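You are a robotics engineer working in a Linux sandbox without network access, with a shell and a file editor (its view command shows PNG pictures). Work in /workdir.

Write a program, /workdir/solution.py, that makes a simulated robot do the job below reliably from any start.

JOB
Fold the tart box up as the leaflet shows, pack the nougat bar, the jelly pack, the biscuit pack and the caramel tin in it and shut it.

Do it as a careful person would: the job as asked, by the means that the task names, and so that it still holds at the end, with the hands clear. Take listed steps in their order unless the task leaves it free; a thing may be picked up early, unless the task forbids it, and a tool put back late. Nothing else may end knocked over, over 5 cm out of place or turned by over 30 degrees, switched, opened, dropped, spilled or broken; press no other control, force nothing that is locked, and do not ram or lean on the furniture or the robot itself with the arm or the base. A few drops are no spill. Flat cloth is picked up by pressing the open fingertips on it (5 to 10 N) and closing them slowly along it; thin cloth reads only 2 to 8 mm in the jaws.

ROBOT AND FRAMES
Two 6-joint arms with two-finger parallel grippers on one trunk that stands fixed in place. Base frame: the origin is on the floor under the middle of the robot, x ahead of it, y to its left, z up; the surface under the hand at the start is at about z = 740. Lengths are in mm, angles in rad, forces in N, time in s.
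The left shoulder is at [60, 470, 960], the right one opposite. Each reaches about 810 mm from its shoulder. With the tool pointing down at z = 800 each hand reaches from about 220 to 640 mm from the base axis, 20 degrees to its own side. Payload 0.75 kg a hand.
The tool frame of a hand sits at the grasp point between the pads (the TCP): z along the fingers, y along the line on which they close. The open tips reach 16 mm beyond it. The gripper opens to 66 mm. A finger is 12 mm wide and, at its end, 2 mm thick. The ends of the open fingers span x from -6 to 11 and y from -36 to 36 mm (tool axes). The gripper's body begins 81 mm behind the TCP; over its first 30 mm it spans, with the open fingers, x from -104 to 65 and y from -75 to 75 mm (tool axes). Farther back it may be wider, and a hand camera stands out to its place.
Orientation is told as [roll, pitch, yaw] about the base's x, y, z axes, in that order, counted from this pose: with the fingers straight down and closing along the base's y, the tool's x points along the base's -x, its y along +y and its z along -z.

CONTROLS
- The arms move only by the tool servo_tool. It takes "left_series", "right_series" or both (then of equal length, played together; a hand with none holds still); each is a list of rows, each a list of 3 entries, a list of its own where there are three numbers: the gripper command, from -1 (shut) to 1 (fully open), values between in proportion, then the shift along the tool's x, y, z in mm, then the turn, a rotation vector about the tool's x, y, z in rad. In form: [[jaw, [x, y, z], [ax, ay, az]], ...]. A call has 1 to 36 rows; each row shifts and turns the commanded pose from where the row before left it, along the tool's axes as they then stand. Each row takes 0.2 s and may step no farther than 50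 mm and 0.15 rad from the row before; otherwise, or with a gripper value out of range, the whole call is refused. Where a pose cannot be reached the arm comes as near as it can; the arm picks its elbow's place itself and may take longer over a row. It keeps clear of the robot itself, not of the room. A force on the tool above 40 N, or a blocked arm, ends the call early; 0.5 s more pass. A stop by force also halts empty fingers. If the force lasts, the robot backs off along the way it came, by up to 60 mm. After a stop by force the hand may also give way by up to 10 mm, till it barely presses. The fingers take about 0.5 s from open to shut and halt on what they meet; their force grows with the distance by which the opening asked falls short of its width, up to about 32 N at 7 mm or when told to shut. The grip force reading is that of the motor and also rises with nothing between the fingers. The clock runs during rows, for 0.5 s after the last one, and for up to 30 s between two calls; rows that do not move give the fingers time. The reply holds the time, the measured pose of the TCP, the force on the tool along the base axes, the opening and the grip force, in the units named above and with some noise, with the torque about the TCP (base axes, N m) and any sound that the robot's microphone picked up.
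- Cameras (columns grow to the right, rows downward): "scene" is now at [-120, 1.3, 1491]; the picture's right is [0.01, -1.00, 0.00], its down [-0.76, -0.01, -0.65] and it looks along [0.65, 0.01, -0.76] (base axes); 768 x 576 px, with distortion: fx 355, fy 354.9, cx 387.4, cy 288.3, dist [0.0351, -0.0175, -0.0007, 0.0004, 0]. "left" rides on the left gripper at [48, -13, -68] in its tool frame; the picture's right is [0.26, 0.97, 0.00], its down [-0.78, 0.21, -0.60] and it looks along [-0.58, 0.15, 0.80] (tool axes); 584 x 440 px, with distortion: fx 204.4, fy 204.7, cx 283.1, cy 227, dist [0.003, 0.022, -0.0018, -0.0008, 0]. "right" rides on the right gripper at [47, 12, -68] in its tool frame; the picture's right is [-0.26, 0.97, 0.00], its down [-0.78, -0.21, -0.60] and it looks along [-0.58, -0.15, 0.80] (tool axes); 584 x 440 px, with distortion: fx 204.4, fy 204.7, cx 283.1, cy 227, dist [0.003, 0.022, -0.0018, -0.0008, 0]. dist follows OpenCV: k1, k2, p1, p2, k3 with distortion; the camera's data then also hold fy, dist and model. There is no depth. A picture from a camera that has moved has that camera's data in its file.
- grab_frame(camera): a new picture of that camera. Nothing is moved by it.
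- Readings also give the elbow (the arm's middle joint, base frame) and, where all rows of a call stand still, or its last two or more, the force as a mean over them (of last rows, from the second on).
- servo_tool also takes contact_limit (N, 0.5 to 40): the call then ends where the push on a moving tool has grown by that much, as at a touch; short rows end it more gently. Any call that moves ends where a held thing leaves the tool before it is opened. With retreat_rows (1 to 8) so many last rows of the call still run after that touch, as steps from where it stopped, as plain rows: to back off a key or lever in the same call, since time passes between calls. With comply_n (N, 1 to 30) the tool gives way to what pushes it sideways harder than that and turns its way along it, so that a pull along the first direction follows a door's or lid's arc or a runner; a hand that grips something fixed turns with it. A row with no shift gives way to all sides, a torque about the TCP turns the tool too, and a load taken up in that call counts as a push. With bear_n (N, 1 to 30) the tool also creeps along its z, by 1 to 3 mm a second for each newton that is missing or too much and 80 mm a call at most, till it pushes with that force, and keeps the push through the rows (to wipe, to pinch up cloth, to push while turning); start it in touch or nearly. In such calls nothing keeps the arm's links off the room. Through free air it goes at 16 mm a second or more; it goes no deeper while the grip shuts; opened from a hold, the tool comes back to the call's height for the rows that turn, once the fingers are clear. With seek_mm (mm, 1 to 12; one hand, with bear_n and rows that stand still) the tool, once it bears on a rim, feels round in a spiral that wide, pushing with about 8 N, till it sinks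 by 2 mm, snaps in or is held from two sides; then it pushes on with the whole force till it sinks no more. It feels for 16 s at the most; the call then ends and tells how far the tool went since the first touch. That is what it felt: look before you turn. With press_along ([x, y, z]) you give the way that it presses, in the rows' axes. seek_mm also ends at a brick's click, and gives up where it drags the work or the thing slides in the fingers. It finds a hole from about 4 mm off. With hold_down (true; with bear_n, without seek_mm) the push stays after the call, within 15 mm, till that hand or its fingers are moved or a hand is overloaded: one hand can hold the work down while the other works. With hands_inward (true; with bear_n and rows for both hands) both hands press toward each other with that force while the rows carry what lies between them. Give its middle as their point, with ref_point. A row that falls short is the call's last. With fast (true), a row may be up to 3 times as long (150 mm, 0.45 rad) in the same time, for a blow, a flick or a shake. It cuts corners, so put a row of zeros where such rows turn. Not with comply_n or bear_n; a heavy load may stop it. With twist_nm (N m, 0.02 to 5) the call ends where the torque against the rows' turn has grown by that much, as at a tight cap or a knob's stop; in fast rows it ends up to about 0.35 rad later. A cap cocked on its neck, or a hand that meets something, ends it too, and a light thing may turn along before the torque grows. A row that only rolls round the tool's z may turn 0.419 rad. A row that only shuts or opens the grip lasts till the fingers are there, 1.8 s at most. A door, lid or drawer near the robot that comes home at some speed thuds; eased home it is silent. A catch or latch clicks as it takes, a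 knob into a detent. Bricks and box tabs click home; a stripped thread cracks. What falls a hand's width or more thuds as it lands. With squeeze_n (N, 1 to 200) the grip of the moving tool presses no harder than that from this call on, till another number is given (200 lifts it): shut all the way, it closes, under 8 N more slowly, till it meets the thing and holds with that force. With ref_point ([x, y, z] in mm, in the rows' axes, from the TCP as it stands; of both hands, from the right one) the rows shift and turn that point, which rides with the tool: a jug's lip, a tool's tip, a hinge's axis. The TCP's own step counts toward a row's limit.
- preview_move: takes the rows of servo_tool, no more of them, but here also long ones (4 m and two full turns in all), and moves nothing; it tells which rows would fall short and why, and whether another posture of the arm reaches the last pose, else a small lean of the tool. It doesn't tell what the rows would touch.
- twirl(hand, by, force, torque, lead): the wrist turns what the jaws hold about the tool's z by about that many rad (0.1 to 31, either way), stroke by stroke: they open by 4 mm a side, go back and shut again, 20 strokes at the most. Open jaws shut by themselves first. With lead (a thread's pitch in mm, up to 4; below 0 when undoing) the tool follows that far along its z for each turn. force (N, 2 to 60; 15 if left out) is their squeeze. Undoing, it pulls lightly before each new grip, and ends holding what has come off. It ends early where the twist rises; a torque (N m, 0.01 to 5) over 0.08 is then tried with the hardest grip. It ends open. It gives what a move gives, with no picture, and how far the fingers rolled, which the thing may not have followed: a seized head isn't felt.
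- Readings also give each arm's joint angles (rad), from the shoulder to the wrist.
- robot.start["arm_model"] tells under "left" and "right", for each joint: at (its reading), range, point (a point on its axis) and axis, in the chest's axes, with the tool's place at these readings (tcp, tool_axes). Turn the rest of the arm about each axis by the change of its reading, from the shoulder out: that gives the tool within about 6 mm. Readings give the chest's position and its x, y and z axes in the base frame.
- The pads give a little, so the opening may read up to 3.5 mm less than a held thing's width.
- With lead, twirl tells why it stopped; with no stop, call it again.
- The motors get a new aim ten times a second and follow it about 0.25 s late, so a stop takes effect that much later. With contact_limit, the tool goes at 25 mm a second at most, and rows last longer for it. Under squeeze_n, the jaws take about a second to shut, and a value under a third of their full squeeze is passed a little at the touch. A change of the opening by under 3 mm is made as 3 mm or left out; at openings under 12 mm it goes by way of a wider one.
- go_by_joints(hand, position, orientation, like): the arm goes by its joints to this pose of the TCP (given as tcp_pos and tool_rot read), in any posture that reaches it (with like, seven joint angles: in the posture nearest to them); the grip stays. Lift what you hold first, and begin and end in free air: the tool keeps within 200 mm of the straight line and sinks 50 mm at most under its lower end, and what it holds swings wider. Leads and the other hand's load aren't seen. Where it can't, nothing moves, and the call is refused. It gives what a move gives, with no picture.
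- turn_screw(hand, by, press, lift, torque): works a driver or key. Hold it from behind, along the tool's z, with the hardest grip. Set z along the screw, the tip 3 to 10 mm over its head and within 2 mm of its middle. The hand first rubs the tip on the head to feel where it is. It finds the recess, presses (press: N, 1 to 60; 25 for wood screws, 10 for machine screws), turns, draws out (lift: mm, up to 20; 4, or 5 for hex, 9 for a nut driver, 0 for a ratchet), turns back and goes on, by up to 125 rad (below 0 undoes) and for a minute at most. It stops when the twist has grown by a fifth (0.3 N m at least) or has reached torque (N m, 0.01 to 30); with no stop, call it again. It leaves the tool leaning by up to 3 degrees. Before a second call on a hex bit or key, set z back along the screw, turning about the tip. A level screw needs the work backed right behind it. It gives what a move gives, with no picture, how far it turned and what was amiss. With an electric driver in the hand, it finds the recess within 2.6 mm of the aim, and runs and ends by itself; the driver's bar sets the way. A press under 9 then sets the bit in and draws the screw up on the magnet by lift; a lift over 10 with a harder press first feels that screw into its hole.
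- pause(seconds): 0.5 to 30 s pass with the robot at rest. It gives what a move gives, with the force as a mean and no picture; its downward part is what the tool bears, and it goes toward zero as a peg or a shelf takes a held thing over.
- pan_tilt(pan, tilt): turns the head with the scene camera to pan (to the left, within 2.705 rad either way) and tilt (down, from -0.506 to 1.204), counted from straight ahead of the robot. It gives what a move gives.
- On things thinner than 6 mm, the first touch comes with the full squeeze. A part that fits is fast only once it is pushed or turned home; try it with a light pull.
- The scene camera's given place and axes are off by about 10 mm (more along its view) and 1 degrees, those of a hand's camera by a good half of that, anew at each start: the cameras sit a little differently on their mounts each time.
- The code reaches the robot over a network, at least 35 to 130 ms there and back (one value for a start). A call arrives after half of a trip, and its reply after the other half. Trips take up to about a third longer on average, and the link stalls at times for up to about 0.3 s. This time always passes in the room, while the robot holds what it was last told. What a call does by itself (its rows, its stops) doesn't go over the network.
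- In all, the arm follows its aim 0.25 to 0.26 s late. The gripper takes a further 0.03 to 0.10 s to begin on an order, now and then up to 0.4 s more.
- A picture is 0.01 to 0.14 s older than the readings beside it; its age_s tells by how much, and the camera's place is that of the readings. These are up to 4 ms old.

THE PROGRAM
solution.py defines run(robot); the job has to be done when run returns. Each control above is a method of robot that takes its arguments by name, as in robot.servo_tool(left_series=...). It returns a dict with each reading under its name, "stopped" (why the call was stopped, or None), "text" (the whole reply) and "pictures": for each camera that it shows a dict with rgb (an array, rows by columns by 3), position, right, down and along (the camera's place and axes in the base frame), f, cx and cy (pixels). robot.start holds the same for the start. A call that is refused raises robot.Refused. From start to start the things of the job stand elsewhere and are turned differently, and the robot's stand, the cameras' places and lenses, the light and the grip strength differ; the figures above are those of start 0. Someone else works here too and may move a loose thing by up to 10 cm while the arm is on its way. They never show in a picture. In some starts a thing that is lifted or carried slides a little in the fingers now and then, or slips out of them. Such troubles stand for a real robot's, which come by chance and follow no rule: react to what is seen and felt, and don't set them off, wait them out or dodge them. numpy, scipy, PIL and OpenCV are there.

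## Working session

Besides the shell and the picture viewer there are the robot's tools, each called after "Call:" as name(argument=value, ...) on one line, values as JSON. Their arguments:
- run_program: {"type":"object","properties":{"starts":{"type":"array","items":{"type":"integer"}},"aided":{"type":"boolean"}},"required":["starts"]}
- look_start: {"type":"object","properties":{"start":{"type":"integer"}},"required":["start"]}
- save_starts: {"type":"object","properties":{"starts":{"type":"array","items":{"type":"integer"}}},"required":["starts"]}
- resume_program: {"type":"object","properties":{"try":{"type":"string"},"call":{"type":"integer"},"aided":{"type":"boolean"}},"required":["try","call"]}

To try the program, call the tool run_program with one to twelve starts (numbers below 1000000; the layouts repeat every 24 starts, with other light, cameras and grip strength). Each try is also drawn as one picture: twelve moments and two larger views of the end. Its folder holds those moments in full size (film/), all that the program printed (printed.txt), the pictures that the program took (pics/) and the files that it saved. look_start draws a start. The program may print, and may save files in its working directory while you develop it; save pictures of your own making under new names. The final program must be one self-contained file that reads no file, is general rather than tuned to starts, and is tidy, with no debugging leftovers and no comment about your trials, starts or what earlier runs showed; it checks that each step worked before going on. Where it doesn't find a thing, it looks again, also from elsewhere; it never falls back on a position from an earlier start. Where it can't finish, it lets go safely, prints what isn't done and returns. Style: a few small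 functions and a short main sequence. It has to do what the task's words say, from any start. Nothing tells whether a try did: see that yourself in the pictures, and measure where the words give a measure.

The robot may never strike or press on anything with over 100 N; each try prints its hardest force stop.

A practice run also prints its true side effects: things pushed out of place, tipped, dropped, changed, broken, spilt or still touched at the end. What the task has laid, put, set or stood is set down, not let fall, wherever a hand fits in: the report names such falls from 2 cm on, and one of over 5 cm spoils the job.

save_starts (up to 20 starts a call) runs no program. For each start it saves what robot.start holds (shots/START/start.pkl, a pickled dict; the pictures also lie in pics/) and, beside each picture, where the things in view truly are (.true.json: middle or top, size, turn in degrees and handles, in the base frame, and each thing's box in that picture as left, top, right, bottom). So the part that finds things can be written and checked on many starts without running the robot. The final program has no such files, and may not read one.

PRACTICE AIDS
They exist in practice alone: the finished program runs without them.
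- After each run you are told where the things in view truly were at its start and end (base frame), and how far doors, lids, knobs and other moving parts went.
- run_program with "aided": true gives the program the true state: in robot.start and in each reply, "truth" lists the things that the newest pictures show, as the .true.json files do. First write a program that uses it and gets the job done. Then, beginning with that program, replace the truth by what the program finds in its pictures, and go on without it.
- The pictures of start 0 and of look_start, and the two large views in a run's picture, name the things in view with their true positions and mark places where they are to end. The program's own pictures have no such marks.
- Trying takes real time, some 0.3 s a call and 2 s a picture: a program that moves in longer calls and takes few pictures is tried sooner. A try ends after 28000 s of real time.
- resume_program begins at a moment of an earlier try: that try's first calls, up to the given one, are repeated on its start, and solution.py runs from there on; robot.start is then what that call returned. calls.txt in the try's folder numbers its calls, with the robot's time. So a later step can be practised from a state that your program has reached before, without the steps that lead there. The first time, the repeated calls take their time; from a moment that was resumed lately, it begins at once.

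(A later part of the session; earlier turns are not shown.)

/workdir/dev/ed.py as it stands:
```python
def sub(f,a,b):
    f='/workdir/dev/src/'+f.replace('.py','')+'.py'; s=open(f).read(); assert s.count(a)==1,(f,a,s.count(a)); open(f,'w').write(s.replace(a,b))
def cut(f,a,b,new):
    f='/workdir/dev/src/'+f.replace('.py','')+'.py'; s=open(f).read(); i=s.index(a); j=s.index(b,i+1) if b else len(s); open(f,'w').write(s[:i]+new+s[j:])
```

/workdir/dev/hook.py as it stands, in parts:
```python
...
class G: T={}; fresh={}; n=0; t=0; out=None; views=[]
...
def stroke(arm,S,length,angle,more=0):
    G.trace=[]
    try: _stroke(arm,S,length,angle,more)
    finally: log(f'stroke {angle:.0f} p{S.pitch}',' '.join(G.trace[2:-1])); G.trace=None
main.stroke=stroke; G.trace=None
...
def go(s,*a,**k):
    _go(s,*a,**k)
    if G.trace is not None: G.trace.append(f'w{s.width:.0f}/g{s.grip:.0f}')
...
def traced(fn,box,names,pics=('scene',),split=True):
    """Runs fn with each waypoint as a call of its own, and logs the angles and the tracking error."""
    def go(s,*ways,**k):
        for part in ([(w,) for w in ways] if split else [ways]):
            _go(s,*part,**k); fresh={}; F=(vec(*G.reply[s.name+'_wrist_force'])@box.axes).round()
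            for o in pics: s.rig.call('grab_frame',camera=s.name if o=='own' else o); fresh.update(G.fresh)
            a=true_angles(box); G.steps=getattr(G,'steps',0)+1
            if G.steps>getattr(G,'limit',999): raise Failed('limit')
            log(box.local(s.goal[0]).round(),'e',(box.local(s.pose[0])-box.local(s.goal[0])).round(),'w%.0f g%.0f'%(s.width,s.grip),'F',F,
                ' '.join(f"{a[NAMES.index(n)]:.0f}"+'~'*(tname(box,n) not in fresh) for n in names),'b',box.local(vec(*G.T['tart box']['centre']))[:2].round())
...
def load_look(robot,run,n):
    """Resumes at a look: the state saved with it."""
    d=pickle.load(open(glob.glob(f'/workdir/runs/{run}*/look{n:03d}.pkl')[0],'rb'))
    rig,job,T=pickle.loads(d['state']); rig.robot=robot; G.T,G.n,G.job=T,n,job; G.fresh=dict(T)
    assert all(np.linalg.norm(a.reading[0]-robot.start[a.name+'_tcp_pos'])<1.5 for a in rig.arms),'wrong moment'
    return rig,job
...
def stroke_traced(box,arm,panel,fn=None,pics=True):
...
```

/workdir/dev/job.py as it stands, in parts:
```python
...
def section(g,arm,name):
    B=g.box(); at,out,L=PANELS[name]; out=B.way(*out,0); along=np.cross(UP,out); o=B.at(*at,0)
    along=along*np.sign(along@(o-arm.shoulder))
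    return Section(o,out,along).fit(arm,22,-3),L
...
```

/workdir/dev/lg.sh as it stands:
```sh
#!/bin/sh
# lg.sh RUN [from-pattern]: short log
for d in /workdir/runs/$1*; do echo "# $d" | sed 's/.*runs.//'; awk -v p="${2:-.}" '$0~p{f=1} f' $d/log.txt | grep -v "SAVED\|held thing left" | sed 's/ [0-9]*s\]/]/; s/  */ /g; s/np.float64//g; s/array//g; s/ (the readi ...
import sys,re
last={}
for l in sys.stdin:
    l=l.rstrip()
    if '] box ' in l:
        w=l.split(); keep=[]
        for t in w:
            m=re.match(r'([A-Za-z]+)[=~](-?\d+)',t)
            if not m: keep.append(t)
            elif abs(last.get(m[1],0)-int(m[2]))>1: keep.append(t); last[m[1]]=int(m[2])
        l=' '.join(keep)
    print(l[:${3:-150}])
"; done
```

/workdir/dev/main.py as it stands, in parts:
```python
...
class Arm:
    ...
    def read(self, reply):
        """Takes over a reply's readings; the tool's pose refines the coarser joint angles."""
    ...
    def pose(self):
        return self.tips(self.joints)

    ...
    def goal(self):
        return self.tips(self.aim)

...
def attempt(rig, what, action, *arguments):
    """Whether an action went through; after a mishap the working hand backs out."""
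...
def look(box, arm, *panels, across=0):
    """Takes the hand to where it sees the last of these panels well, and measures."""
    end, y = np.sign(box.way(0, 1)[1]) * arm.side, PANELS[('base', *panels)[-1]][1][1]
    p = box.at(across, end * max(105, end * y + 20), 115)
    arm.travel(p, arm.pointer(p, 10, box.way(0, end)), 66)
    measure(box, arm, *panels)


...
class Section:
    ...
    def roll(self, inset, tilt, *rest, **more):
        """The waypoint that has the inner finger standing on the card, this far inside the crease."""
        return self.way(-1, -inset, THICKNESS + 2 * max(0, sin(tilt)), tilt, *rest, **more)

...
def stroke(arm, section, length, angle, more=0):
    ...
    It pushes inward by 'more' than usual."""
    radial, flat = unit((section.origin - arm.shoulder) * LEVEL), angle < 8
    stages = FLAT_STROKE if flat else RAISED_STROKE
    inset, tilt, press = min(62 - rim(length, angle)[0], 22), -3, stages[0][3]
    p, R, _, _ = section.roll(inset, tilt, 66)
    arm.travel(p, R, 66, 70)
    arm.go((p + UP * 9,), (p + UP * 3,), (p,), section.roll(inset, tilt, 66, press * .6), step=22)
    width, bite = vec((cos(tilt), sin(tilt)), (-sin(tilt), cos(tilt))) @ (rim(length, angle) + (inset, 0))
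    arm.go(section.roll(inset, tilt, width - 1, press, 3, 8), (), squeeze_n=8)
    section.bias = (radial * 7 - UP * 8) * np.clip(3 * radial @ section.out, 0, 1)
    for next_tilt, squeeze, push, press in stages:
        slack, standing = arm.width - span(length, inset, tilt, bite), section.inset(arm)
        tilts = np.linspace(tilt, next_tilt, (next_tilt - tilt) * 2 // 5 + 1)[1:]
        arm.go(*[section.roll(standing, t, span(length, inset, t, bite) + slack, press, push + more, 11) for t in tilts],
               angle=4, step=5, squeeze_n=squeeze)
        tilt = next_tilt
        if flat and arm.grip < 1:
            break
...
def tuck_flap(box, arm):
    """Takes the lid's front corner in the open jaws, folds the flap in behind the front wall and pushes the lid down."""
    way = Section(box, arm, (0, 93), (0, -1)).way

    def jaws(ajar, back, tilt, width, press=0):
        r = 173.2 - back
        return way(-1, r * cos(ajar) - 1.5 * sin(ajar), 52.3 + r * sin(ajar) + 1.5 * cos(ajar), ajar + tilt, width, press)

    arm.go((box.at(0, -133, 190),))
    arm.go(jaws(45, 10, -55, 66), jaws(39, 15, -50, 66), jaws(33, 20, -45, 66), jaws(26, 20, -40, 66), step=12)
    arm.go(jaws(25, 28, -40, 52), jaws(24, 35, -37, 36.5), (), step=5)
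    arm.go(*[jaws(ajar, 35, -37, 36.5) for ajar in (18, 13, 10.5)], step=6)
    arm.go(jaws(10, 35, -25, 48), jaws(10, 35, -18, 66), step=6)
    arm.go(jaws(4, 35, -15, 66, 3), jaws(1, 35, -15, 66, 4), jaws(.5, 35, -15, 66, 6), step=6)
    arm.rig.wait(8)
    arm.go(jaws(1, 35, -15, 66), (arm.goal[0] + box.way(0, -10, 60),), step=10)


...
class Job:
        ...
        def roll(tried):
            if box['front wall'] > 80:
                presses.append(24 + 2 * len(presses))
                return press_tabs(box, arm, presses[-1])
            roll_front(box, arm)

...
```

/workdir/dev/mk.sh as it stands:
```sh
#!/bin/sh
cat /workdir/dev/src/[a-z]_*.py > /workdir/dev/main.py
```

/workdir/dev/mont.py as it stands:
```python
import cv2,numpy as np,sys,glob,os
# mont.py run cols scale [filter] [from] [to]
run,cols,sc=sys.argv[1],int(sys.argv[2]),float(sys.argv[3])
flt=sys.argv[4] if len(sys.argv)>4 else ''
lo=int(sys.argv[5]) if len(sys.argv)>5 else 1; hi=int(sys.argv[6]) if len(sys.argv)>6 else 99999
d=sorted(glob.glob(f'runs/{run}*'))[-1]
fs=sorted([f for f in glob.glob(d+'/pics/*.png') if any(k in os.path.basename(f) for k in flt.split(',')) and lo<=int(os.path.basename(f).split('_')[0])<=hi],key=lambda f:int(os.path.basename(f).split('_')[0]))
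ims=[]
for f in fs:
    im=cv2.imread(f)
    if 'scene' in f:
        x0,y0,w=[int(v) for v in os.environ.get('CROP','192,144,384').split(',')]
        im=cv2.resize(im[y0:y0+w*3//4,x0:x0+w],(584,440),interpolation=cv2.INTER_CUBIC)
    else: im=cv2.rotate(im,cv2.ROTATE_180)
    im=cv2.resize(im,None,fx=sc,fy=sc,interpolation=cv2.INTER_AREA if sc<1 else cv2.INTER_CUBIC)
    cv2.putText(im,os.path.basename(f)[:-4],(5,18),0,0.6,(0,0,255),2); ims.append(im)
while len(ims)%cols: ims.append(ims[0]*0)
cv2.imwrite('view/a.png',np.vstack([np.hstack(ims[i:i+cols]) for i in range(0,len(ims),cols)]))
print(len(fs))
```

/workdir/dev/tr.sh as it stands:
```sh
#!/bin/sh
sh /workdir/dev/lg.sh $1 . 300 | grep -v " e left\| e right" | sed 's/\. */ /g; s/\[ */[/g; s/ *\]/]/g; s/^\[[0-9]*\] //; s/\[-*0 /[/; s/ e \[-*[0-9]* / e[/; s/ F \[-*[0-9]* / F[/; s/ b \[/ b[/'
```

Call:
resume_program(try="132_start102", call=657, aided=true)

```text
start 102: the program ran to its end; ended at 1380 s after 55 calls; force stops 0; side effects: tart box back is still touched; picture: runs/133_start102/film.png
truly, at the start (base frame, mm): tart box middle [479.0, -74.0, 741.0], turned 15.0 degrees; nougat bar middle [313.0, 328.0, 749.0], turned -83.0 degrees; tart box inside top [479.0, -72.0, 743.0], turned 15.0 degrees; jelly pack middle [400.0, 358.0, 749.0], turned -10.0 degrees; biscuit pack middle [451.0, -483.0, 749.0], turned 154.0 degrees; caramel tin middle [445.0, -345.0, 749.0], turned 5.0 degrees; tart box left lid wing middle [319.0, 124.0, 741.0], turned to 0.0 degrees (shut 90.0, open 0.0); tart box left back ear middle [340.0, 10.0, 741.0], turned to 0.0 degrees (shut 90.0, open 0.0); tart box left front ear middle [402.0, -216.0, 741.0], turned to -0.0 degrees (shut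 90.0, open 0.0); tart box lid middle [419.0, 148.0, 741.0], turned to 0.0 degrees (shut 90.0, open 0.0); tart box inner wall middle [525.0, -242.0, 741.0], turned to 0.0 degrees (shut 90.0, open 0.0); tart box back wall middle [448.0, 40.0, 741.0], turned to -0.0 degrees (shut 90.0, open 0.0); tart box wall top middle [518.0, -215.0, 741.0], turned to -0.0 degrees (shut 90.0, open 0.0); tart box front wall middle [510.0, -187.0, 741.0], turned to -0.0 degrees (shut 90.0, open 0.0); tart box lid flap middle [390.0, 251.0, 741.0], turned to 0.0 degrees (shut 90.0, open 0.0); tart box left side middle [371.0, -103.0, 741.0], turned to 0.0 degrees (shut 90.0, open 0.0)
truly, at the end (base frame, mm): tart box middle [414.0, -89.0, 741.0], turned 3.0 degrees; nougat bar middle [428.0, -50.0, 752.0], turned -87.0 degrees; tart box inside top [414.0, -88.0, 743.0], turned 3.0 degrees; jelly pack middle [372.0, -50.0, 752.0], turned -86.0 degrees; caramel tin middle [450.0, -136.0, 752.0], turned 81.0 degrees; tart box back wall middle [409.0, 3.0, 767.0], turned to 87.9 degrees (shut 90.0, open 0.0); tart box wall top middle [418.0, -178.0, 792.0], turned to 92.8 degrees (shut 90.0, open 0.0); tart box left back ear middle [351.0, -4.0, 767.0], turned to 89.8 degrees (shut 90.0, open 0.0); tart box right back ear middle [467.0, 2.0, 766.0], turned to 89.8 degrees (shut 90.0, open 0.0); tart box lid middle [414.0, -83.0, 792.0], turned to 92.7 degrees (shut 90.0, open 0.0); tart box lid flap middle [418.0, -170.0, 770.0], turned to 87.1 degrees (shut 90.0, open 0.0); tart box front wall middle [419.0, -181.0, 767.0], turned to 89.5 degrees (shut 90.0, open 0.0); tart box inner wall middle [418.0, -174.0, 767.0], turned to 86.4 degrees (shut 90.0, open 0.0); tart box left front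 ear middle [361.0, -181.0, 767.0], turned to 89.6 degrees (shut 90.0, open 0.0); tart box right lid wing middle [493.0, -82.0, 772.0], turned to 96.8 degrees (shut 90.0, open 0.0); tart box left lid wing middle [332.0, -90.0, 772.0], turned to 90.5 degrees (shut 90.0, open 0.0)
truly, parts that move: tart box left lid wing turns from 90 (shut) to 0 (open) degrees: 0 at the start, 0 to 152.2 on the way, 90.5 at the end; tart box left back ear turns from 90 (shut) to 0 (open) degrees: 0 at the start, -47.8 to 152.3 on the way, 89.8 at the end; tart box left front ear turns from 90 (shut) to 0 (open) degrees: -0 at the start, -47.8 to 147.1 on the way, 89.6 at the end; tart box lid turns from 90 (shut) to 0 (open) degrees: 0 at the start, -1.6 to 92.7 on the way, 92.7 at the end; tart box inner wall turns from 90 (shut) to 0 (open) degrees: 0 at the start, 0 to 111.3 on the way, 86.4 at the end; tart box back wall turns from 90 (shut) to 0 (open) degrees: -0 at the start, -0.2 to 90.5 on the way, 87.9 at the end; tart box wall top turns from 90 (shut) to 0 (open) degrees: -0 at the start, -0 to 97.7 on the way, 92.8 at the end; tart box front wall turns from 90 (shut) to 0 (open) degrees: -0 at the start, -0.1 to 90.5 on the way, 89.5 at the end
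```

Call:
resume_program(try="132_start102", call=389, aided=true)

```text
start 102: the program ran to its end; ended at 842 s after 9 calls; force stops 0; side effects: tart box is still touched; picture: runs/134_start102/film.png
truly, at the start (base frame, mm): tart box middle [479.0, -74.0, 741.0], turned 15.0 degrees; nougat bar middle [313.0, 328.0, 749.0], turned -83.0 degrees; tart box inside top [479.0, -72.0, 743.0], turned 15.0 degrees; jelly pack middle [400.0, 358.0, 749.0], turned -10.0 degrees; biscuit pack middle [451.0, -483.0, 749.0], turned 154.0 degrees; caramel tin middle [445.0, -345.0, 749.0], turned 5.0 degrees; tart box left lid wing middle [319.0, 124.0, 741.0], turned to 0.0 degrees (shut 90.0, open 0.0); tart box left back ear middle [340.0, 10.0, 741.0], turned to 0.0 degrees (shut 90.0, open 0.0); tart box left front ear middle [402.0, -216.0, 741.0], turned to -0.0 degrees (shut 90.0, open 0.0); tart box lid middle [419.0, 148.0, 741.0], turned to 0.0 degrees (shut 90.0, open 0.0); tart box inner wall middle [525.0, -242.0, 741.0], turned to 0.0 degrees (shut 90.0, open 0.0); tart box back wall middle [448.0, 40.0, 741.0], turned to -0.0 degrees (shut 90.0, open 0.0); tart box wall top middle [518.0, -215.0, 741.0], turned to -0.0 degrees (shut 90.0, open 0.0); tart box front wall middle [510.0, -187.0, 741.0], turned to -0.0 degrees (shut 90.0, open 0.0); tart box lid flap middle [390.0, 251.0, 741.0], turned to 0.0 degrees (shut 90.0, open 0.0); tart box left side middle [371.0, -103.0, 741.0], turned to 0.0 degrees (shut 90.0, open 0.0)
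truly, at the end (base frame, mm): tart box middle [414.0, -86.0, 741.0], turned 2.0 degrees; nougat bar middle [374.0, 480.0, 749.0], turned -67.0 degrees; tart box inside top [414.0, -84.0, 743.0], turned 2.0 degrees; jelly pack middle [400.0, 358.0, 749.0], turned -10.0 degrees; biscuit pack middle [451.0, -483.0, 749.0], turned 154.0 degrees; caramel tin middle [364.0, -418.0, 749.0], turned -3.0 degrees; tart box back wall middle [410.0, 31.0, 741.0], turned to 0.0 degrees (shut 90.0, open 0.0); tart box right back ear middle [469.0, 2.0, 766.0], turned to 93.5 degrees (shut 90.0, open 0.0); tart box left back ear middle [353.0, 0.0, 767.0], turned to 90.2 degrees (shut 90.0, open 0.0); tart box left lid wing middle [305.0, 143.0, 742.0], turned to 0.0 degrees (shut 90.0, open 0.0); tart box right side middle [500.0, -83.0, 767.0], turned to 91.4 degrees (shut 90.0, open 0.0); tart box left side middle [328.0, -89.0, 767.0], turned to 89.8 degrees (shut 90.0, open 0.0); tart box lid middle [407.0, 143.0, 741.0], turned to -0.0 degrees (shut 90.0, open 0.0); tart box inner wall middle [417.0, -171.0, 767.0], turned to 86.1 degrees (shut 90.0, open 0.0); tart box wall top middle [417.0, -175.0, 792.0], turned to 93.1 degrees (shut 90.0, open 0.0); tart box front wall middle [417.0, -178.0, 767.0], turned to 89.5 degrees (shut 90.0, open 0.0)
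truly, parts that move: tart box left lid wing turns from 90 (shut) to 0 (open) degrees: 0 at the start, 0 to 0.1 on the way, 0 at the end; tart box left back ear turns from 90 (shut) to 0 (open) degrees: 0 at the start, -47.8 to 152.3 on the way, 90.2 at the end; tart box left front ear turns from 90 (shut) to 0 (open) degrees: -0 at the start, -47.8 to 147.1 on the way, 89.6 at the end; tart box lid turns from 90 (shut) to 0 (open) degrees: 0 at the start, 0 to 0 on the way, -0 at the end; tart box inner wall turns from 90 (shut) to 0 (open) degrees: 0 at the start, 0 to 111.3 on the way, 86.1 at the end; tart box back wall turns from 90 (shut) to 0 (open) degrees: -0 at the start, -0 to 1.1 on the way, 0 at the end; tart box wall top turns from 90 (shut) to 0 (open) degrees: -0 at the start, -0 to 97.7 on the way, 93.1 at the end; tart box front wall turns from 90 (shut) to 0 (open) degrees: -0 at the start, -0.1 to 90.5 on the way, 89.5 at the end
```

```bash
cd /workdir; sh dev/tr.sh 133; sh dev/tr.sh 134; ls runs/133_start102/pics | tr '\n' ' '; ls runs/134_start102/pics | tr '\n' ' '
```

```text
133_start102
[-133 190] e[-0 -3] w66 g0 F[3 -1] 90 62 80 90 97 90 91 90~ b[-7 -5]
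[-54 163] e[-4 -3] w66 g0 F[-6 -2] 90 61 80 90 97 90 91 90~ b[-7 -5]
[-61 147] e[-3 -2] w66 g0 F[2 2] 90 61 80 90 97 90 91 90~ b[-7 -5]
[-67 130] e[-3 -2] w66 g0 F[2 4] 90 60 80 90 97 90~ 91~ 90 b[-7 -5]
[-76 113] e[-2 -2] w66 g0 F[2 4] 90 65 80 90~ 97 90~ 91~ 90 b[-7 -5]
[-63 108] e[-2 -3] w52 g0 F[-5 1] 90 66 80 90~ 97 90~ 91~ 90 b[-7 -5]
[-50 106] e[-3 -2] w36 g1 F[-7 1] 85 73 87 90 97 90~ 91~ 90 b[-7 -3]
[-50 106] e[-3 -2] w36 g0 F[-5 2] 85 73 88 90 97 90~ 91~ 90 b[-7 -3]
[-55 90] e[-3 1] w36 g1 F[6 -2] 87 76 90 90 97 90~ 91~ 90 b[-7 -3]
[-58 77] e[-2 5] w37 g3 F[-2 12] 86 80 88 90 97 90~ 91~ 90 b[-7 -2]
[-59 71] e[0 9] w37 g4 F[-2 20] 87 81 92 90 97 90~ 91~ 90 b[-5 -1]
[-66 72] e[-2 -1] w48 g0 F[-6 1] 88 84 92 90 97 90~ 91~ 90 b[-5 -1]
[-76 73] e[-2 -1] w66 g0 F[-6 2] 88 83 93 90 97 90~ 91~ 90 b[-5 -1]
[-77 57] e[-4 -4] w66 g0 F[2 4] 90 88 92 90 97 90~ 91~ 90 b[-5 -1]
[-77 48] e[-4 -6] w66 g0 F[2 4] 90 92 88 90 97 90~ 91~ 90 b[-5 -1]
[-77 47] e[-4 -6] w66 g0 F[-1 5] 90 92 88 90 97 90~ 91~ 90 b[-5 -1]
[-77 48] e[-3 -1] w66 g0 F[-2 -6] 88 93 87 90 97 90~ 91~ 90 b[-5 -1]
[-87 107] e[-2 -4] w66 g0 F[-0 -6] 88 93 87 90 97 90~ 91~ 90 b[-5 -1]
134_start102
in -16 8,3 5 out 48 7,0 5 along -0 4 tilt -2 7 g0 F[3 12] 0 1
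in -11 4,2 9 out 43 0,0 4 along -0 0 tilt -2 6 g1 F[-3 18] 0 0
in -9 7,3 7 out 29 7,19 0 along -2 2 tilt 21 3 g0 F[0 10] 0 0
in -12 3,79 1 out 53 8,78 8 along 2 6 tilt -0 3 g0 F[-7] 0 0
716_right.json 716_right.png 718_scene.json 718_scene.png 719_right.json 719_right.png 721_scene.json 721_scene.png 722_right.json 722_right.png 724_scene.json 724_scene.png 725_right.json 725_right.png 727_scene.json 727_scene.png 728_right.json 728_right.png 730_scene.json 730_scene.png 731_right.json 731_right.png 733_scene.json 733_scene.png 734_right.json 734_right.png 736_scene.json 736_scene.png 737_right.json 737_right.png 739_scene.json 739_scene.png 740_right.json 740_right.png 742_scene.json 742_scene.png 743_right.json 743_right.png 745_scene.json 745_scene.png 746_right.json 746_right.png 748_scene.json 748_scene.png 749_right.json 749_right.png 751_scene.json 751_scene.png 752_right.json 752_right.png 754_scene.json 754_scene.png 755_right.json 755_right.png 757_scene.json 757_scene.png 758_right.json 758_right.png 760_scene.json 760_scene.png 761_right.json 761_right.png 763_scene.json 763_scene.png 764_right.json 764_right.png 767_scene.json 767_scene.png 768_right.json 768_right.png 770_scene.json 770_scene.png 771_right.json 771_right.png 439_left.json 439_left.png 442_left.json 442_left.png 444_left.json 444_left.png 446_left.json 446_left.png 449_left.json 449_left.png 
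```

```bash
cd /workdir; python3 dev/mont.py 134_start102 2 1.1 left 439 446; cp view/a.png view/b.png; python3 dev/mont.py 133_start102 2 1.0 right 740 749
```

```text
4
4
```

View /workdir/view/b.png

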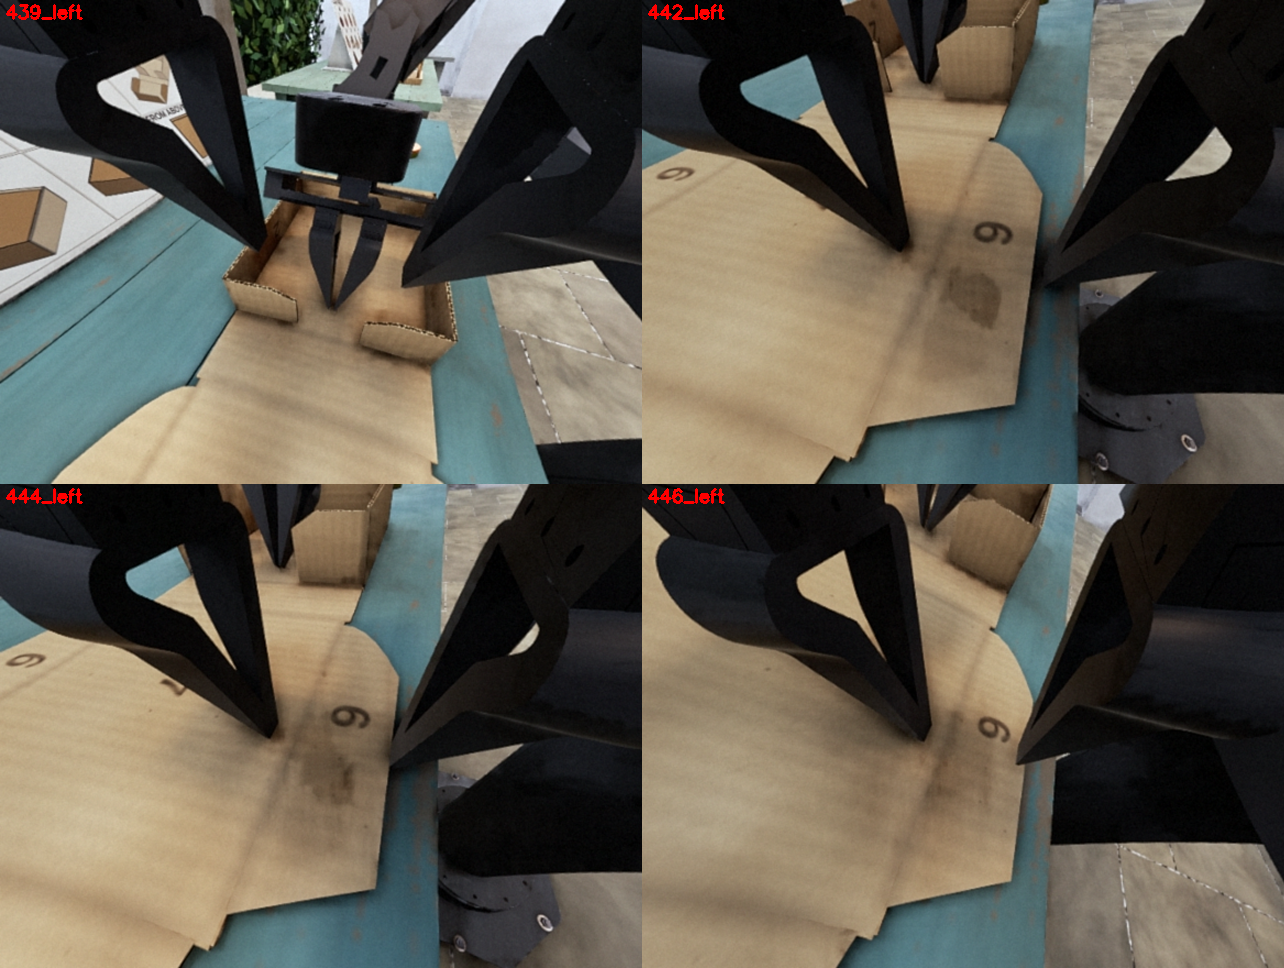

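View /workdir/view/a.png

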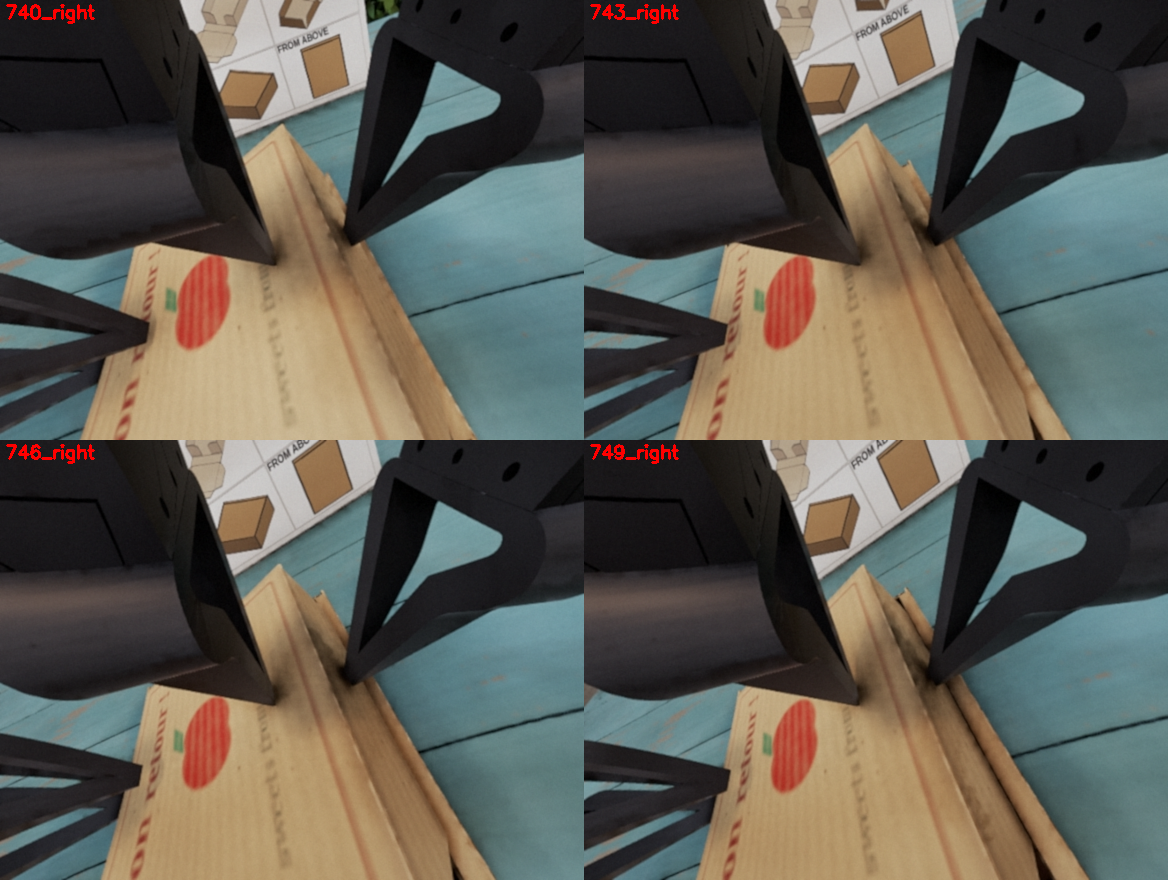

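```bash
cd /workdir; CROP=300,210,200 python3 dev/mont.py 132_start102 2 1.0 scene,right 689 704; sed -n '658,676p' runs/132_start102/calls.txt | tr '\n' ';'; sh dev/lg.sh 131_start102 . 100 2>/dev/null | tail -3; cat runs/131_start102/printed.txt | cut -c1-200
```

```text
4
658 1350.6 s servo_tool;659 1355.7 s servo_tool;660 1357.7 s servo_tool;661 1360.0 s servo_tool;662 1361.4 s servo_tool;663 1363.1 s servo_tool;664 1364.0 s servo_tool;665 1365.0 s servo_tool;666 1366.2 s servo_tool;667 1367.6 s servo_tool;668 1368.9 s servo_tool;669 1371.9 s servo_tool;670 1372.0 s grab_frame;671 1372.1 s grab_frame;672 1376.2 s servo_tool;673 1381.0 s servo_tool;674 1382.9 s servo_tool;675 1385.3 s servo_tool;676 1386.3 s servo_tool;131_start102
While trying to lay out the work: 6 tries to lay the blank square were not enough.
While trying to raise the near side: stopped in row 1 (right hand): the force on the tool passed its limit at 40 N (the readings are from after the stop); the commanded pose is now the measured one.
While trying to fold the wings and the flap up: 9 tries to raise the near wing were not enough.
While trying to shut the lid: 3 tries to tuck the flap in were not enough.
While trying to shut the lid: stopped in row 14 (left hand): the force on the tool passed its limit at 40 N (the readings are from after the stop); the commanded pose is now the measured one.
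While trying to shut the lid: 2 tries to shut the lid were not enough.
While trying to shut the lid: stopped in row 12 (left hand): the force on the tool passed its limit at 40 N (the readings are from after the stop); the commanded pose is now the measured one.
While trying to shut the lid: stopped in row 13 (left hand): the force on the tool passed its limit at 40 N (the readings are from after the stop); the commanded pose is now the measured one.
While trying to shut the lid: 2 tries to shut the lid were not enough.
Stopped. Not done: shut the lid
```

View /workdir/view/a.png

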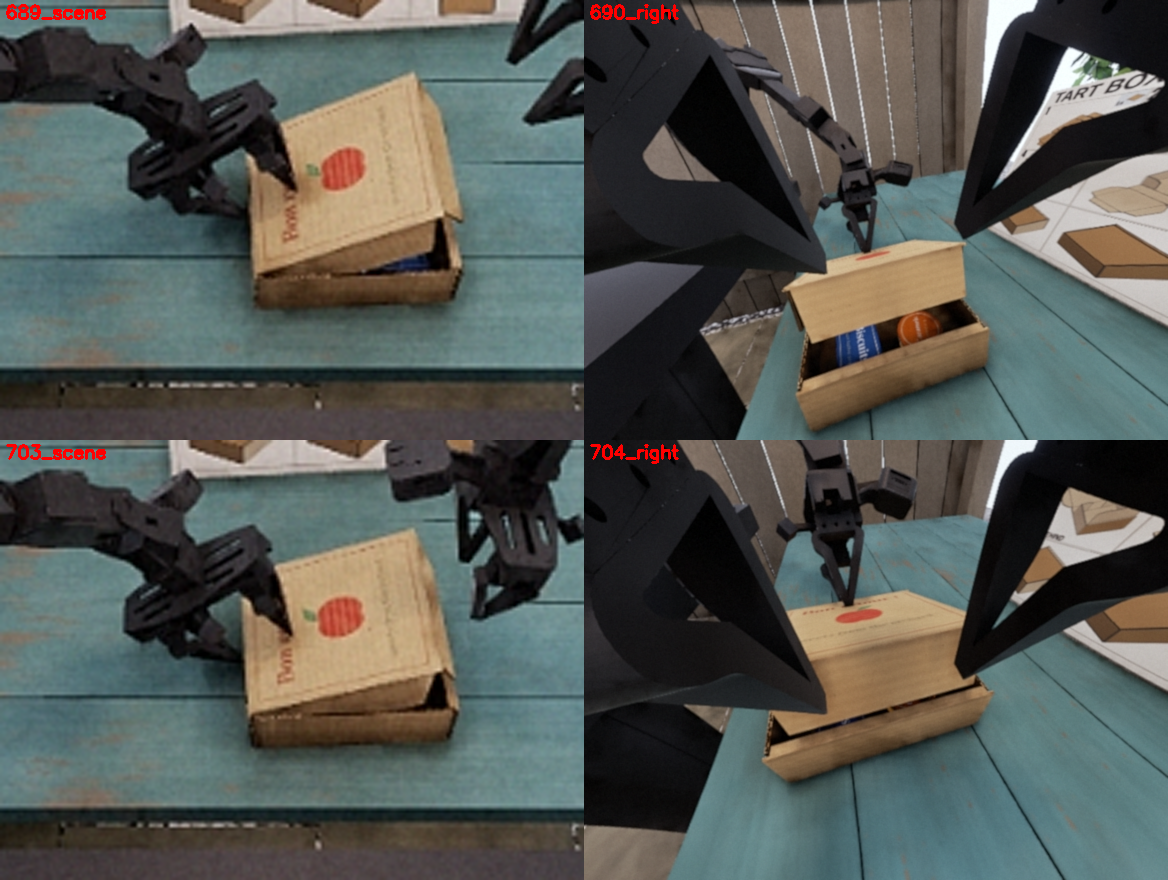

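```bash
cd /workdir; ls runs/131_start102/pics | grep png | sort -n | tail -62 | tr '\n' ' ' | sed 's/.png//g'
```

```text
605_scene 606_left 616_scene 617_left 626_scene 627_left 636_scene 637_left 646_scene 647_left 657_scene 658_left 662_scene 664_left 674_left 676_scene 677_scene 679_left 689_left 691_scene 692_scene 694_right 704_right 706_scene 707_scene 709_right 719_right 721_scene 723_scene 724_right 728_scene 729_left 737_scene 738_left 746_scene 747_right 757_scene 758_right 768_scene 769_right 779_scene 780_right 785_scene 786_right 789_scene 790_right 794_scene 795_left 807_scene 808_right 811_scene 812_right 816_scene 817_left 829_scene 830_right 833_scene 834_right 838_scene 839_left 851_scene 852_right 
```

```bash
cd /workdir; CROP=300,210,200 python3 dev/mont.py 131_start102 4 0.6 scene,right,left 737 795
```

```text
16
```

View /workdir/view/a.png

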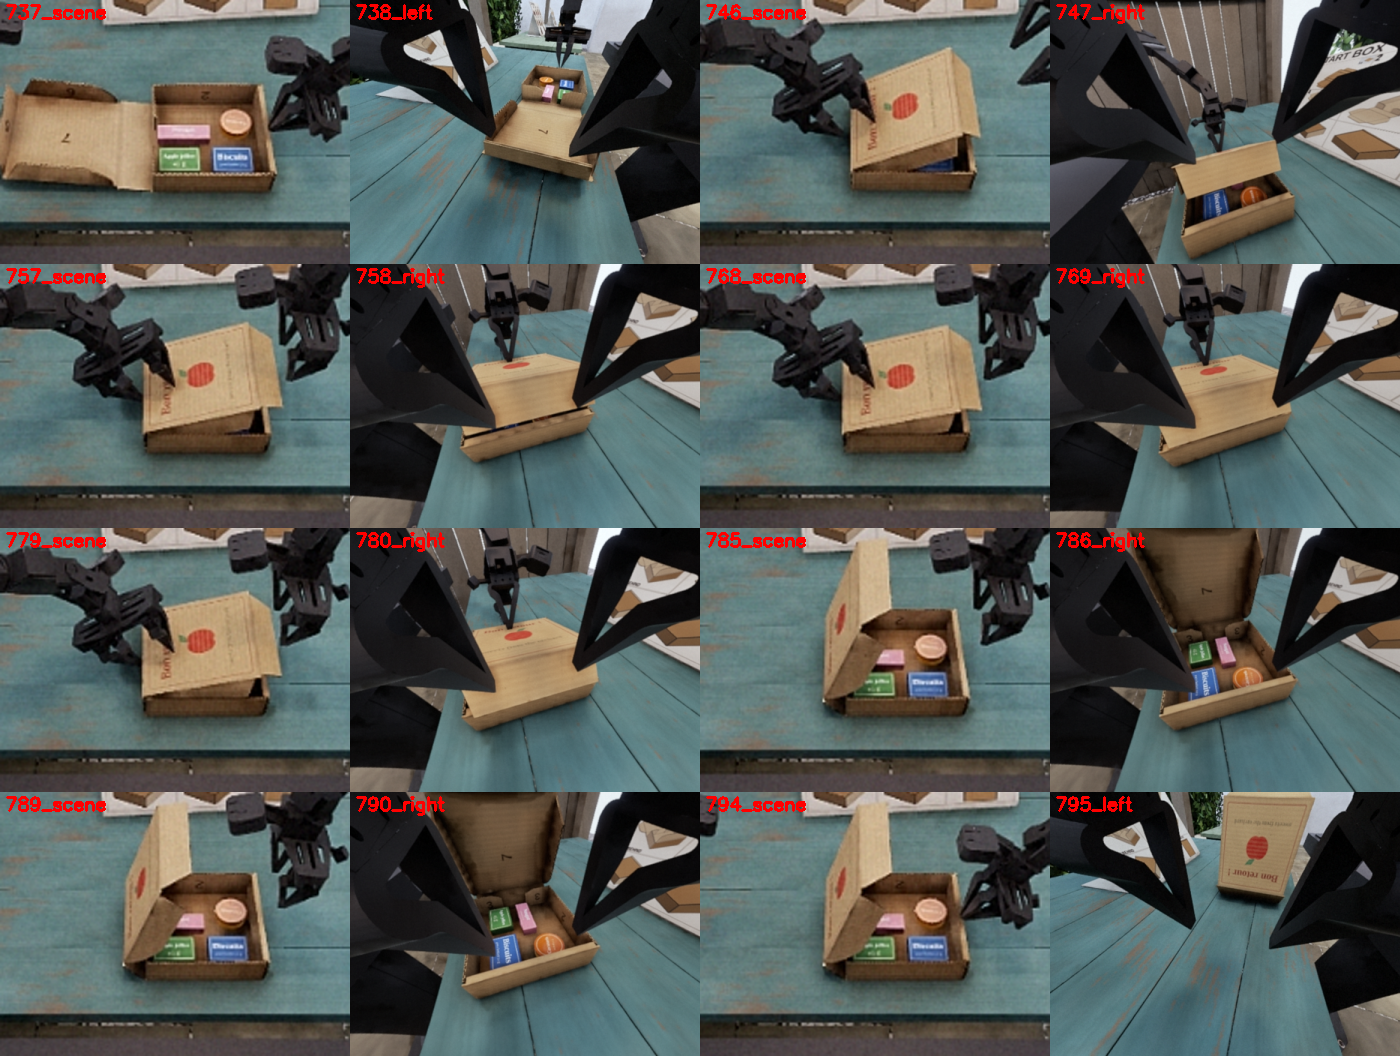

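```bash
cd /workdir/dev; cat > /tmp/e.py <<'E'
from ed import *
sub('g_moves',"""    arm.go(*[jaws(ajar, 35, -37, 36.5) for ajar in (18, 13, 10.5)], step=6)
    arm.go(jaws(10, 35, -25, 48), jaws(10, 35, -18, 66), step=6)
""","""    for back in (43, 49, 55):                    # a flap that lands on the wall holds the hand up
        arm.go(jaws(23, back, -37, 36.5), (), *[jaws(ajar, back, -37, 36.5) for ajar in (18, 14, 11)], step=6)
        if arm.pose[0][2] < arm.goal[0][2] + 5:
            break
    arm.go(jaws(10, back, -25, 48), jaws(10, 35, -18, 66), step=6)
""")
sub('g_moves',"""    arm.go(section.roll(inset, tilt, width - 1, press, 3, 8), (), squeeze_n=8)
""","""    for short in (8, 13):
        arm.go(section.roll(inset, tilt, width - 1, press, 3 + more, short), (), squeeze_n=8)
        if arm.grip > 2.5:
            break
""")
E
python3 /tmp/e.py; sh mk.sh; sed -i "s/' '.join(G.trace\[2:-1\])/' '.join(G.trace[1:-1])/" hook.py; cd ..; cat > solution.py <<'E'
import sys; sys.path.insert(0,'/workdir/dev')
from hook import *
def run(robot):
    try: rig,job=load_look(robot,'132_start102',657); n=657
    except AssertionError: rig,job=load_look(robot,'132_start102',389); n=389
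    box=job.box
    if n==389:
        stroke_traced(box,job.back,'near wing'); look(box,job.back,'near wing',across=-70)
        stroke_traced(box,job.back,'far wing'); look(box,job.back,'far wing',across=125)
    else:
        box['flap']=88
        attempt(rig,'t',lambda:traced(lambda:tuck_flap(box,job.front),box,['back wall','lid','flap'],pics=('scene',),split=False))
E
python3 -c "import solution"
```

```text
Traceback (most recent call last):
  File "/tmp/e.py", line 1, in <module>
    from ed import *
ModuleNotFoundError: No module named 'ed'
```

Call:
resume_program(try="132_start102", call=657, aided=true)

```text
start 102: the program ran to its end; ended at 1371 s after 15 calls; force stops 0; side effects: tart box back is still touched; picture: runs/135_start102/film.png
truly, at the start (base frame, mm): tart box middle [479.0, -74.0, 741.0], turned 15.0 degrees; nougat bar middle [313.0, 328.0, 749.0], turned -83.0 degrees; tart box inside top [479.0, -72.0, 743.0], turned 15.0 degrees; jelly pack middle [400.0, 358.0, 749.0], turned -10.0 degrees; biscuit pack middle [451.0, -483.0, 749.0], turned 154.0 degrees; caramel tin middle [445.0, -345.0, 749.0], turned 5.0 degrees; tart box left lid wing middle [319.0, 124.0, 741.0], turned to 0.0 degrees (shut 90.0, open 0.0); tart box left back ear middle [340.0, 10.0, 741.0], turned to 0.0 degrees (shut 90.0, open 0.0); tart box left front ear middle [402.0, -216.0, 741.0], turned to -0.0 degrees (shut 90.0, open 0.0); tart box lid middle [419.0, 148.0, 741.0], turned to 0.0 degrees (shut 90.0, open 0.0); tart box inner wall middle [525.0, -242.0, 741.0], turned to 0.0 degrees (shut 90.0, open 0.0); tart box back wall middle [448.0, 40.0, 741.0], turned to -0.0 degrees (shut 90.0, open 0.0); tart box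 wall top middle [518.0, -215.0, 741.0], turned to -0.0 degrees (shut 90.0, open 0.0); tart box front wall middle [510.0, -187.0, 741.0], turned to -0.0 degrees (shut 90.0, open 0.0); tart box lid flap middle [390.0, 251.0, 741.0], turned to 0.0 degrees (shut 90.0, open 0.0); tart box left side middle [371.0, -103.0, 741.0], turned to 0.0 degrees (shut 90.0, open 0.0)
truly, at the end (base frame, mm): tart box middle [413.0, -90.0, 741.0], turned 3.0 degrees; tart box back wall middle [409.0, 3.0, 767.0], turned to 87.1 degrees (shut 90.0, open 0.0); tart box wall top middle [417.0, -178.0, 792.0], turned to 92.7 degrees (shut 90.0, open 0.0); tart box lid flap middle [417.0, -170.0, 789.0], turned to 90.8 degrees (shut 90.0, open 0.0); tart box lid middle [413.0, -82.0, 801.0], turned to 86.9 degrees (shut 90.0, open 0.0); tart box front wall middle [417.0, -182.0, 767.0], turned to 89.5 degrees (shut 90.0, open 0.0); tart box inner wall middle [417.0, -174.0, 767.0], turned to 86.5 degrees (shut 90.0, open 0.0); tart box left front ear middle [360.0, -181.0, 767.0], turned to 89.6 degrees (shut 90.0, open 0.0); tart box left lid wing middle [331.0, -91.0, 782.0], turned to 90.5 degrees (shut 90.0, open 0.0); tart box left side middle [326.0, -94.0, 767.0], turned to 89.6 degrees (shut 90.0, open 0.0); tart box right side middle [499.0, -86.0, 767.0], turned to 91.2 degrees (shut 90.0, open 0.0); leaflet middle [793.0, -111.0, 873.0], turned -86.0 degrees
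truly, parts that move: tart box left lid wing turns from 90 (shut) to 0 (open) degrees: 0 at the start, 0 to 90.5 on the way, 90.5 at the end; tart box left back ear turns from 90 (shut) to 0 (open) degrees: 0 at the start, 0 to 0 on the way, 0 at the end; tart box left front ear turns from 90 (shut) to 0 (open) degrees: -0 at the start, -0 to 89.6 on the way, 89.6 at the end; tart box lid turns from 90 (shut) to 0 (open) degrees: 0 at the start, 0 to 92.2 on the way, 86.9 at the end; tart box inner wall turns from 90 (shut) to 0 (open) degrees: 0 at the start, 0 to 86.5 on the way, 86.5 at the end; tart box back wall turns from 90 (shut) to 0 (open) degrees: -0 at the start, -0 to 90.5 on the way, 87.1 at the end; tart box wall top turns from 90 (shut) to 0 (open) degrees: -0 at the start, -0 to 92.7 on the way, 92.7 at the end; tart box front wall turns from 90 (shut) to 0 (open) degrees: -0 at the start, -0 to 89.5 on the way, 89.5 at the end
```

Call:
resume_program(try="132_start102", call=389, aided=true)

```text
start 102: the program ran to its end; ended at 861 s after 26 calls; force stops 0; side effects: tart box is still touched; picture: runs/136_start102/film.png
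truly, at the start (base frame, mm): tart box middle [479.0, -74.0, 741.0], turned 15.0 degrees; nougat bar middle [313.0, 328.0, 749.0], turned -83.0 degrees; tart box inside top [479.0, -72.0, 743.0], turned 15.0 degrees; jelly pack middle [400.0, 358.0, 749.0], turned -10.0 degrees; biscuit pack middle [451.0, -483.0, 749.0], turned 154.0 degrees; caramel tin middle [445.0, -345.0, 749.0], turned 5.0 degrees; tart box left lid wing middle [319.0, 124.0, 741.0], turned to 0.0 degrees (shut 90.0, open 0.0); tart box left back ear middle [340.0, 10.0, 741.0], turned to 0.0 degrees (shut 90.0, open 0.0); tart box left front ear middle [402.0, -216.0, 741.0], turned to -0.0 degrees (shut 90.0, open 0.0); tart box lid middle [419.0, 148.0, 741.0], turned to 0.0 degrees (shut 90.0, open 0.0); tart box inner wall middle [525.0, -242.0, 741.0], turned to 0.0 degrees (shut 90.0, open 0.0); tart box back wall middle [448.0, 40.0, 741.0], turned to -0.0 degrees (shut 90.0, open 0.0); tart box wall top middle [518.0, -215.0, 741.0], turned to -0.0 degrees (shut 90.0, open 0.0); tart box front wall middle [510.0, -187.0, 741.0], turned to -0.0 degrees (shut 90.0, open 0.0); tart box lid flap middle [390.0, 251.0, 741.0], turned to 0.0 degrees (shut 90.0, open 0.0); tart box left side middle [371.0, -103.0, 741.0], turned to 0.0 degrees (shut 90.0, open 0.0)
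truly, at the end (base frame, mm): tart box middle [414.0, -86.0, 741.0], turned 2.0 degrees; nougat bar middle [374.0, 480.0, 749.0], turned -67.0 degrees; tart box inside top [414.0, -84.0, 743.0], turned 2.0 degrees; jelly pack middle [400.0, 358.0, 749.0], turned -10.0 degrees; biscuit pack middle [451.0, -483.0, 749.0], turned 154.0 degrees; caramel tin middle [364.0, -418.0, 749.0], turned -3.0 degrees; tart box back wall middle [410.0, 31.0, 741.0], turned to 0.0 degrees (shut 90.0, open 0.0); tart box right back ear middle [468.0, 3.0, 766.0], turned to 93.5 degrees (shut 90.0, open 0.0); tart box left back ear middle [353.0, 0.0, 767.0], turned to 90.2 degrees (shut 90.0, open 0.0); tart box right side middle [500.0, -83.0, 767.0], turned to 91.4 degrees (shut 90.0, open 0.0); tart box left side middle [328.0, -89.0, 767.0], turned to 89.8 degrees (shut 90.0, open 0.0); tart box right lid wing middle [507.0, 150.0, 743.0], turned to 4.7 degrees (shut 90.0, open 0.0); tart box inner wall middle [418.0, -171.0, 767.0], turned to 86.1 degrees (shut 90.0, open 0.0); tart box wall top middle [418.0, -174.0, 792.0], turned to 93.1 degrees (shut 90.0, open 0.0); tart box front wall middle [418.0, -178.0, 767.0], turned to 89.5 degrees (shut 90.0, open 0.0); tart box lid middle [406.0, 143.0, 741.0], turned to -0.0 degrees (shut 90.0, open 0.0)
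truly, parts that move: tart box left lid wing turns from 90 (shut) to 0 (open) degrees: 0 at the start, 0 to 0.5 on the way, 0.5 at the end; tart box left back ear turns from 90 (shut) to 0 (open) degrees: 0 at the start, 0 to 90.2 on the way, 90.2 at the end; tart box left front ear turns from 90 (shut) to 0 (open) degrees: -0 at the start, -0 to -0 on the way, -0 at the end; tart box lid turns from 90 (shut) to 0 (open) degrees: 0 at the start, 0 to 0 on the way, -0 at the end; tart box inner wall turns from 90 (shut) to 0 (open) degrees: 0 at the start, 0 to 86.1 on the way, 86.1 at the end; tart box back wall turns from 90 (shut) to 0 (open) degrees: -0 at the start, -0 to -0 on the way, 0 at the end; tart box wall top turns from 90 (shut) to 0 (open) degrees: -0 at the start, -0 to 93.1 on the way, 93.1 at the end; tart box front wall turns from 90 (shut) to 0 (open) degrees: -0 at the start, -0 to 89.5 on the way, 89.5 at the end
```

```bash
cd /workdir; sh dev/tr.sh 135; sh dev/lg.sh 136
```

```text
135_start102
[-133 190] e[-0 -3] w66 g0 F[3 -1] 90 62 80 b[-7 -5]
[-76 113] e[-2 -0] w66 g0 F[2 5] 90 64 80 b[-7 -5]
[-50 106] e[-4 -2] w36 g0 F[-8 1] 85 73 86 b[-7 -3]
[-59 71] e[-2 1] w36 g0 F[1 4] 87 83 92 b[-6 -1]
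[-76 73] e[-0 -1] w66 g0 F[-5 2] 89 82 94 b[-6 -2]
[-77 47] e[-5 -6] w66 g0 F[2 7] 90 92 88 b[-6 -2]
[-87 107] e[-2 -3] w66 g0 F[-1 -5] 87 87 91 b[-6 -2]
136_start102
[392] in -16.0,3.4 out 49.5,0.4 along 0.8 tilt -2.7 g0 F [-5. 8. 16.] 0.1
[394] in -11.4,2.9 out 48.6,0.4 along 0.6 tilt -2.4 g6 F [11. -6. 20.] 0.1
[396] in -8.0,3.6 out 34.6,20.4 along -2.3 tilt 21.5 g0 F [ 3. -2. 9.] 0.5
[398] in -12.3,79.2 out 53.8,78.9 along 2.0 tilt -0.3 g0 F [-1. -1. -4.] 0.5
[402] see 420 -79 93 nW1
[405] in -21.1,2.7 out 44.6,-0.7 along 1.3 tilt -2.9 g0 F [-3. -1. 14.] 0.1
[407] in -19.8,2.5 out 42.0,-0.5 along 0.5 tilt -2.8 g8 F [17. 8. 5.] 0.2
[409] in -20.3,3.0 out 24.5,19.8 along -0.2 tilt 20.6 g0 F [ 9. 5. 12.] 5.8
[411] in -24.6,76.5 out 41.5,76.1 along 3.2 tilt -0.3 g0 F [-0. -2. -5.] 4.7
[415] see 421 -78 93 fW6
```

```bash
cd /workdir; for d in runs/129* runs/132* runs/12[5-8]*; do echo -n "$(basename $d): "; python3 - $d <<'E'
import sys,re
out=[]
L=open(sys.argv[1]+'/log.txt').read().split('\n') if __import__('os').path.exists(sys.argv[1]+'/log.txt') else []
for i,l in enumerate(L):
    m=re.search(r'stroke (-?\d+) p',l)
    if m:
        s=next((x for x in L[i+1:] if '] see' in x),'')
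        k=re.findall(r' (ns|fs|nW|fW|f|fw)(-?\d+)(?:\((~?-?\d+)\))?',s)
        if k and int(m[1])<15: out.append(f"{k[0][0]}{m[1]}>{k[0][2] or k[0][1]}")
print(' '.join(out))
E
done
```

```text
129_start11: ns0>19 fs0>19 fw0>34 nW0>20 fW0>20 f0>21
129_start12: ns0>~18 fs0>6 fs6>18 fw0>34 nW0>22 fW0>18 fW13>37 f0>18
129_start13: ns0>~19 fs0>15 fw0>31 nW0>-0 nW-0>1 nW1>22 fW0>0 fW3>9 fW5>30 f0>22
129_start8: ns0>~18 fs0>19 fw0>34 nW0>0 nW-3>22 fW0>13 f0>22
129_start9: ns0>20 fs0>12 fs12>31 fw0>30 nW0>21 fW0>14 fW10>37 f0>2 f2>8 f8>30
132_start102: ns0>~16 fs0>16 fw0>30 nW0>-0 nW-0>1 nW1>0 nW11>1 nW1>1 nW13>11 fW0>5 fW5>18 f0>20
132_start99: 
125_start11: 
126_start10: 
127_start10: 
128_start10: 
```

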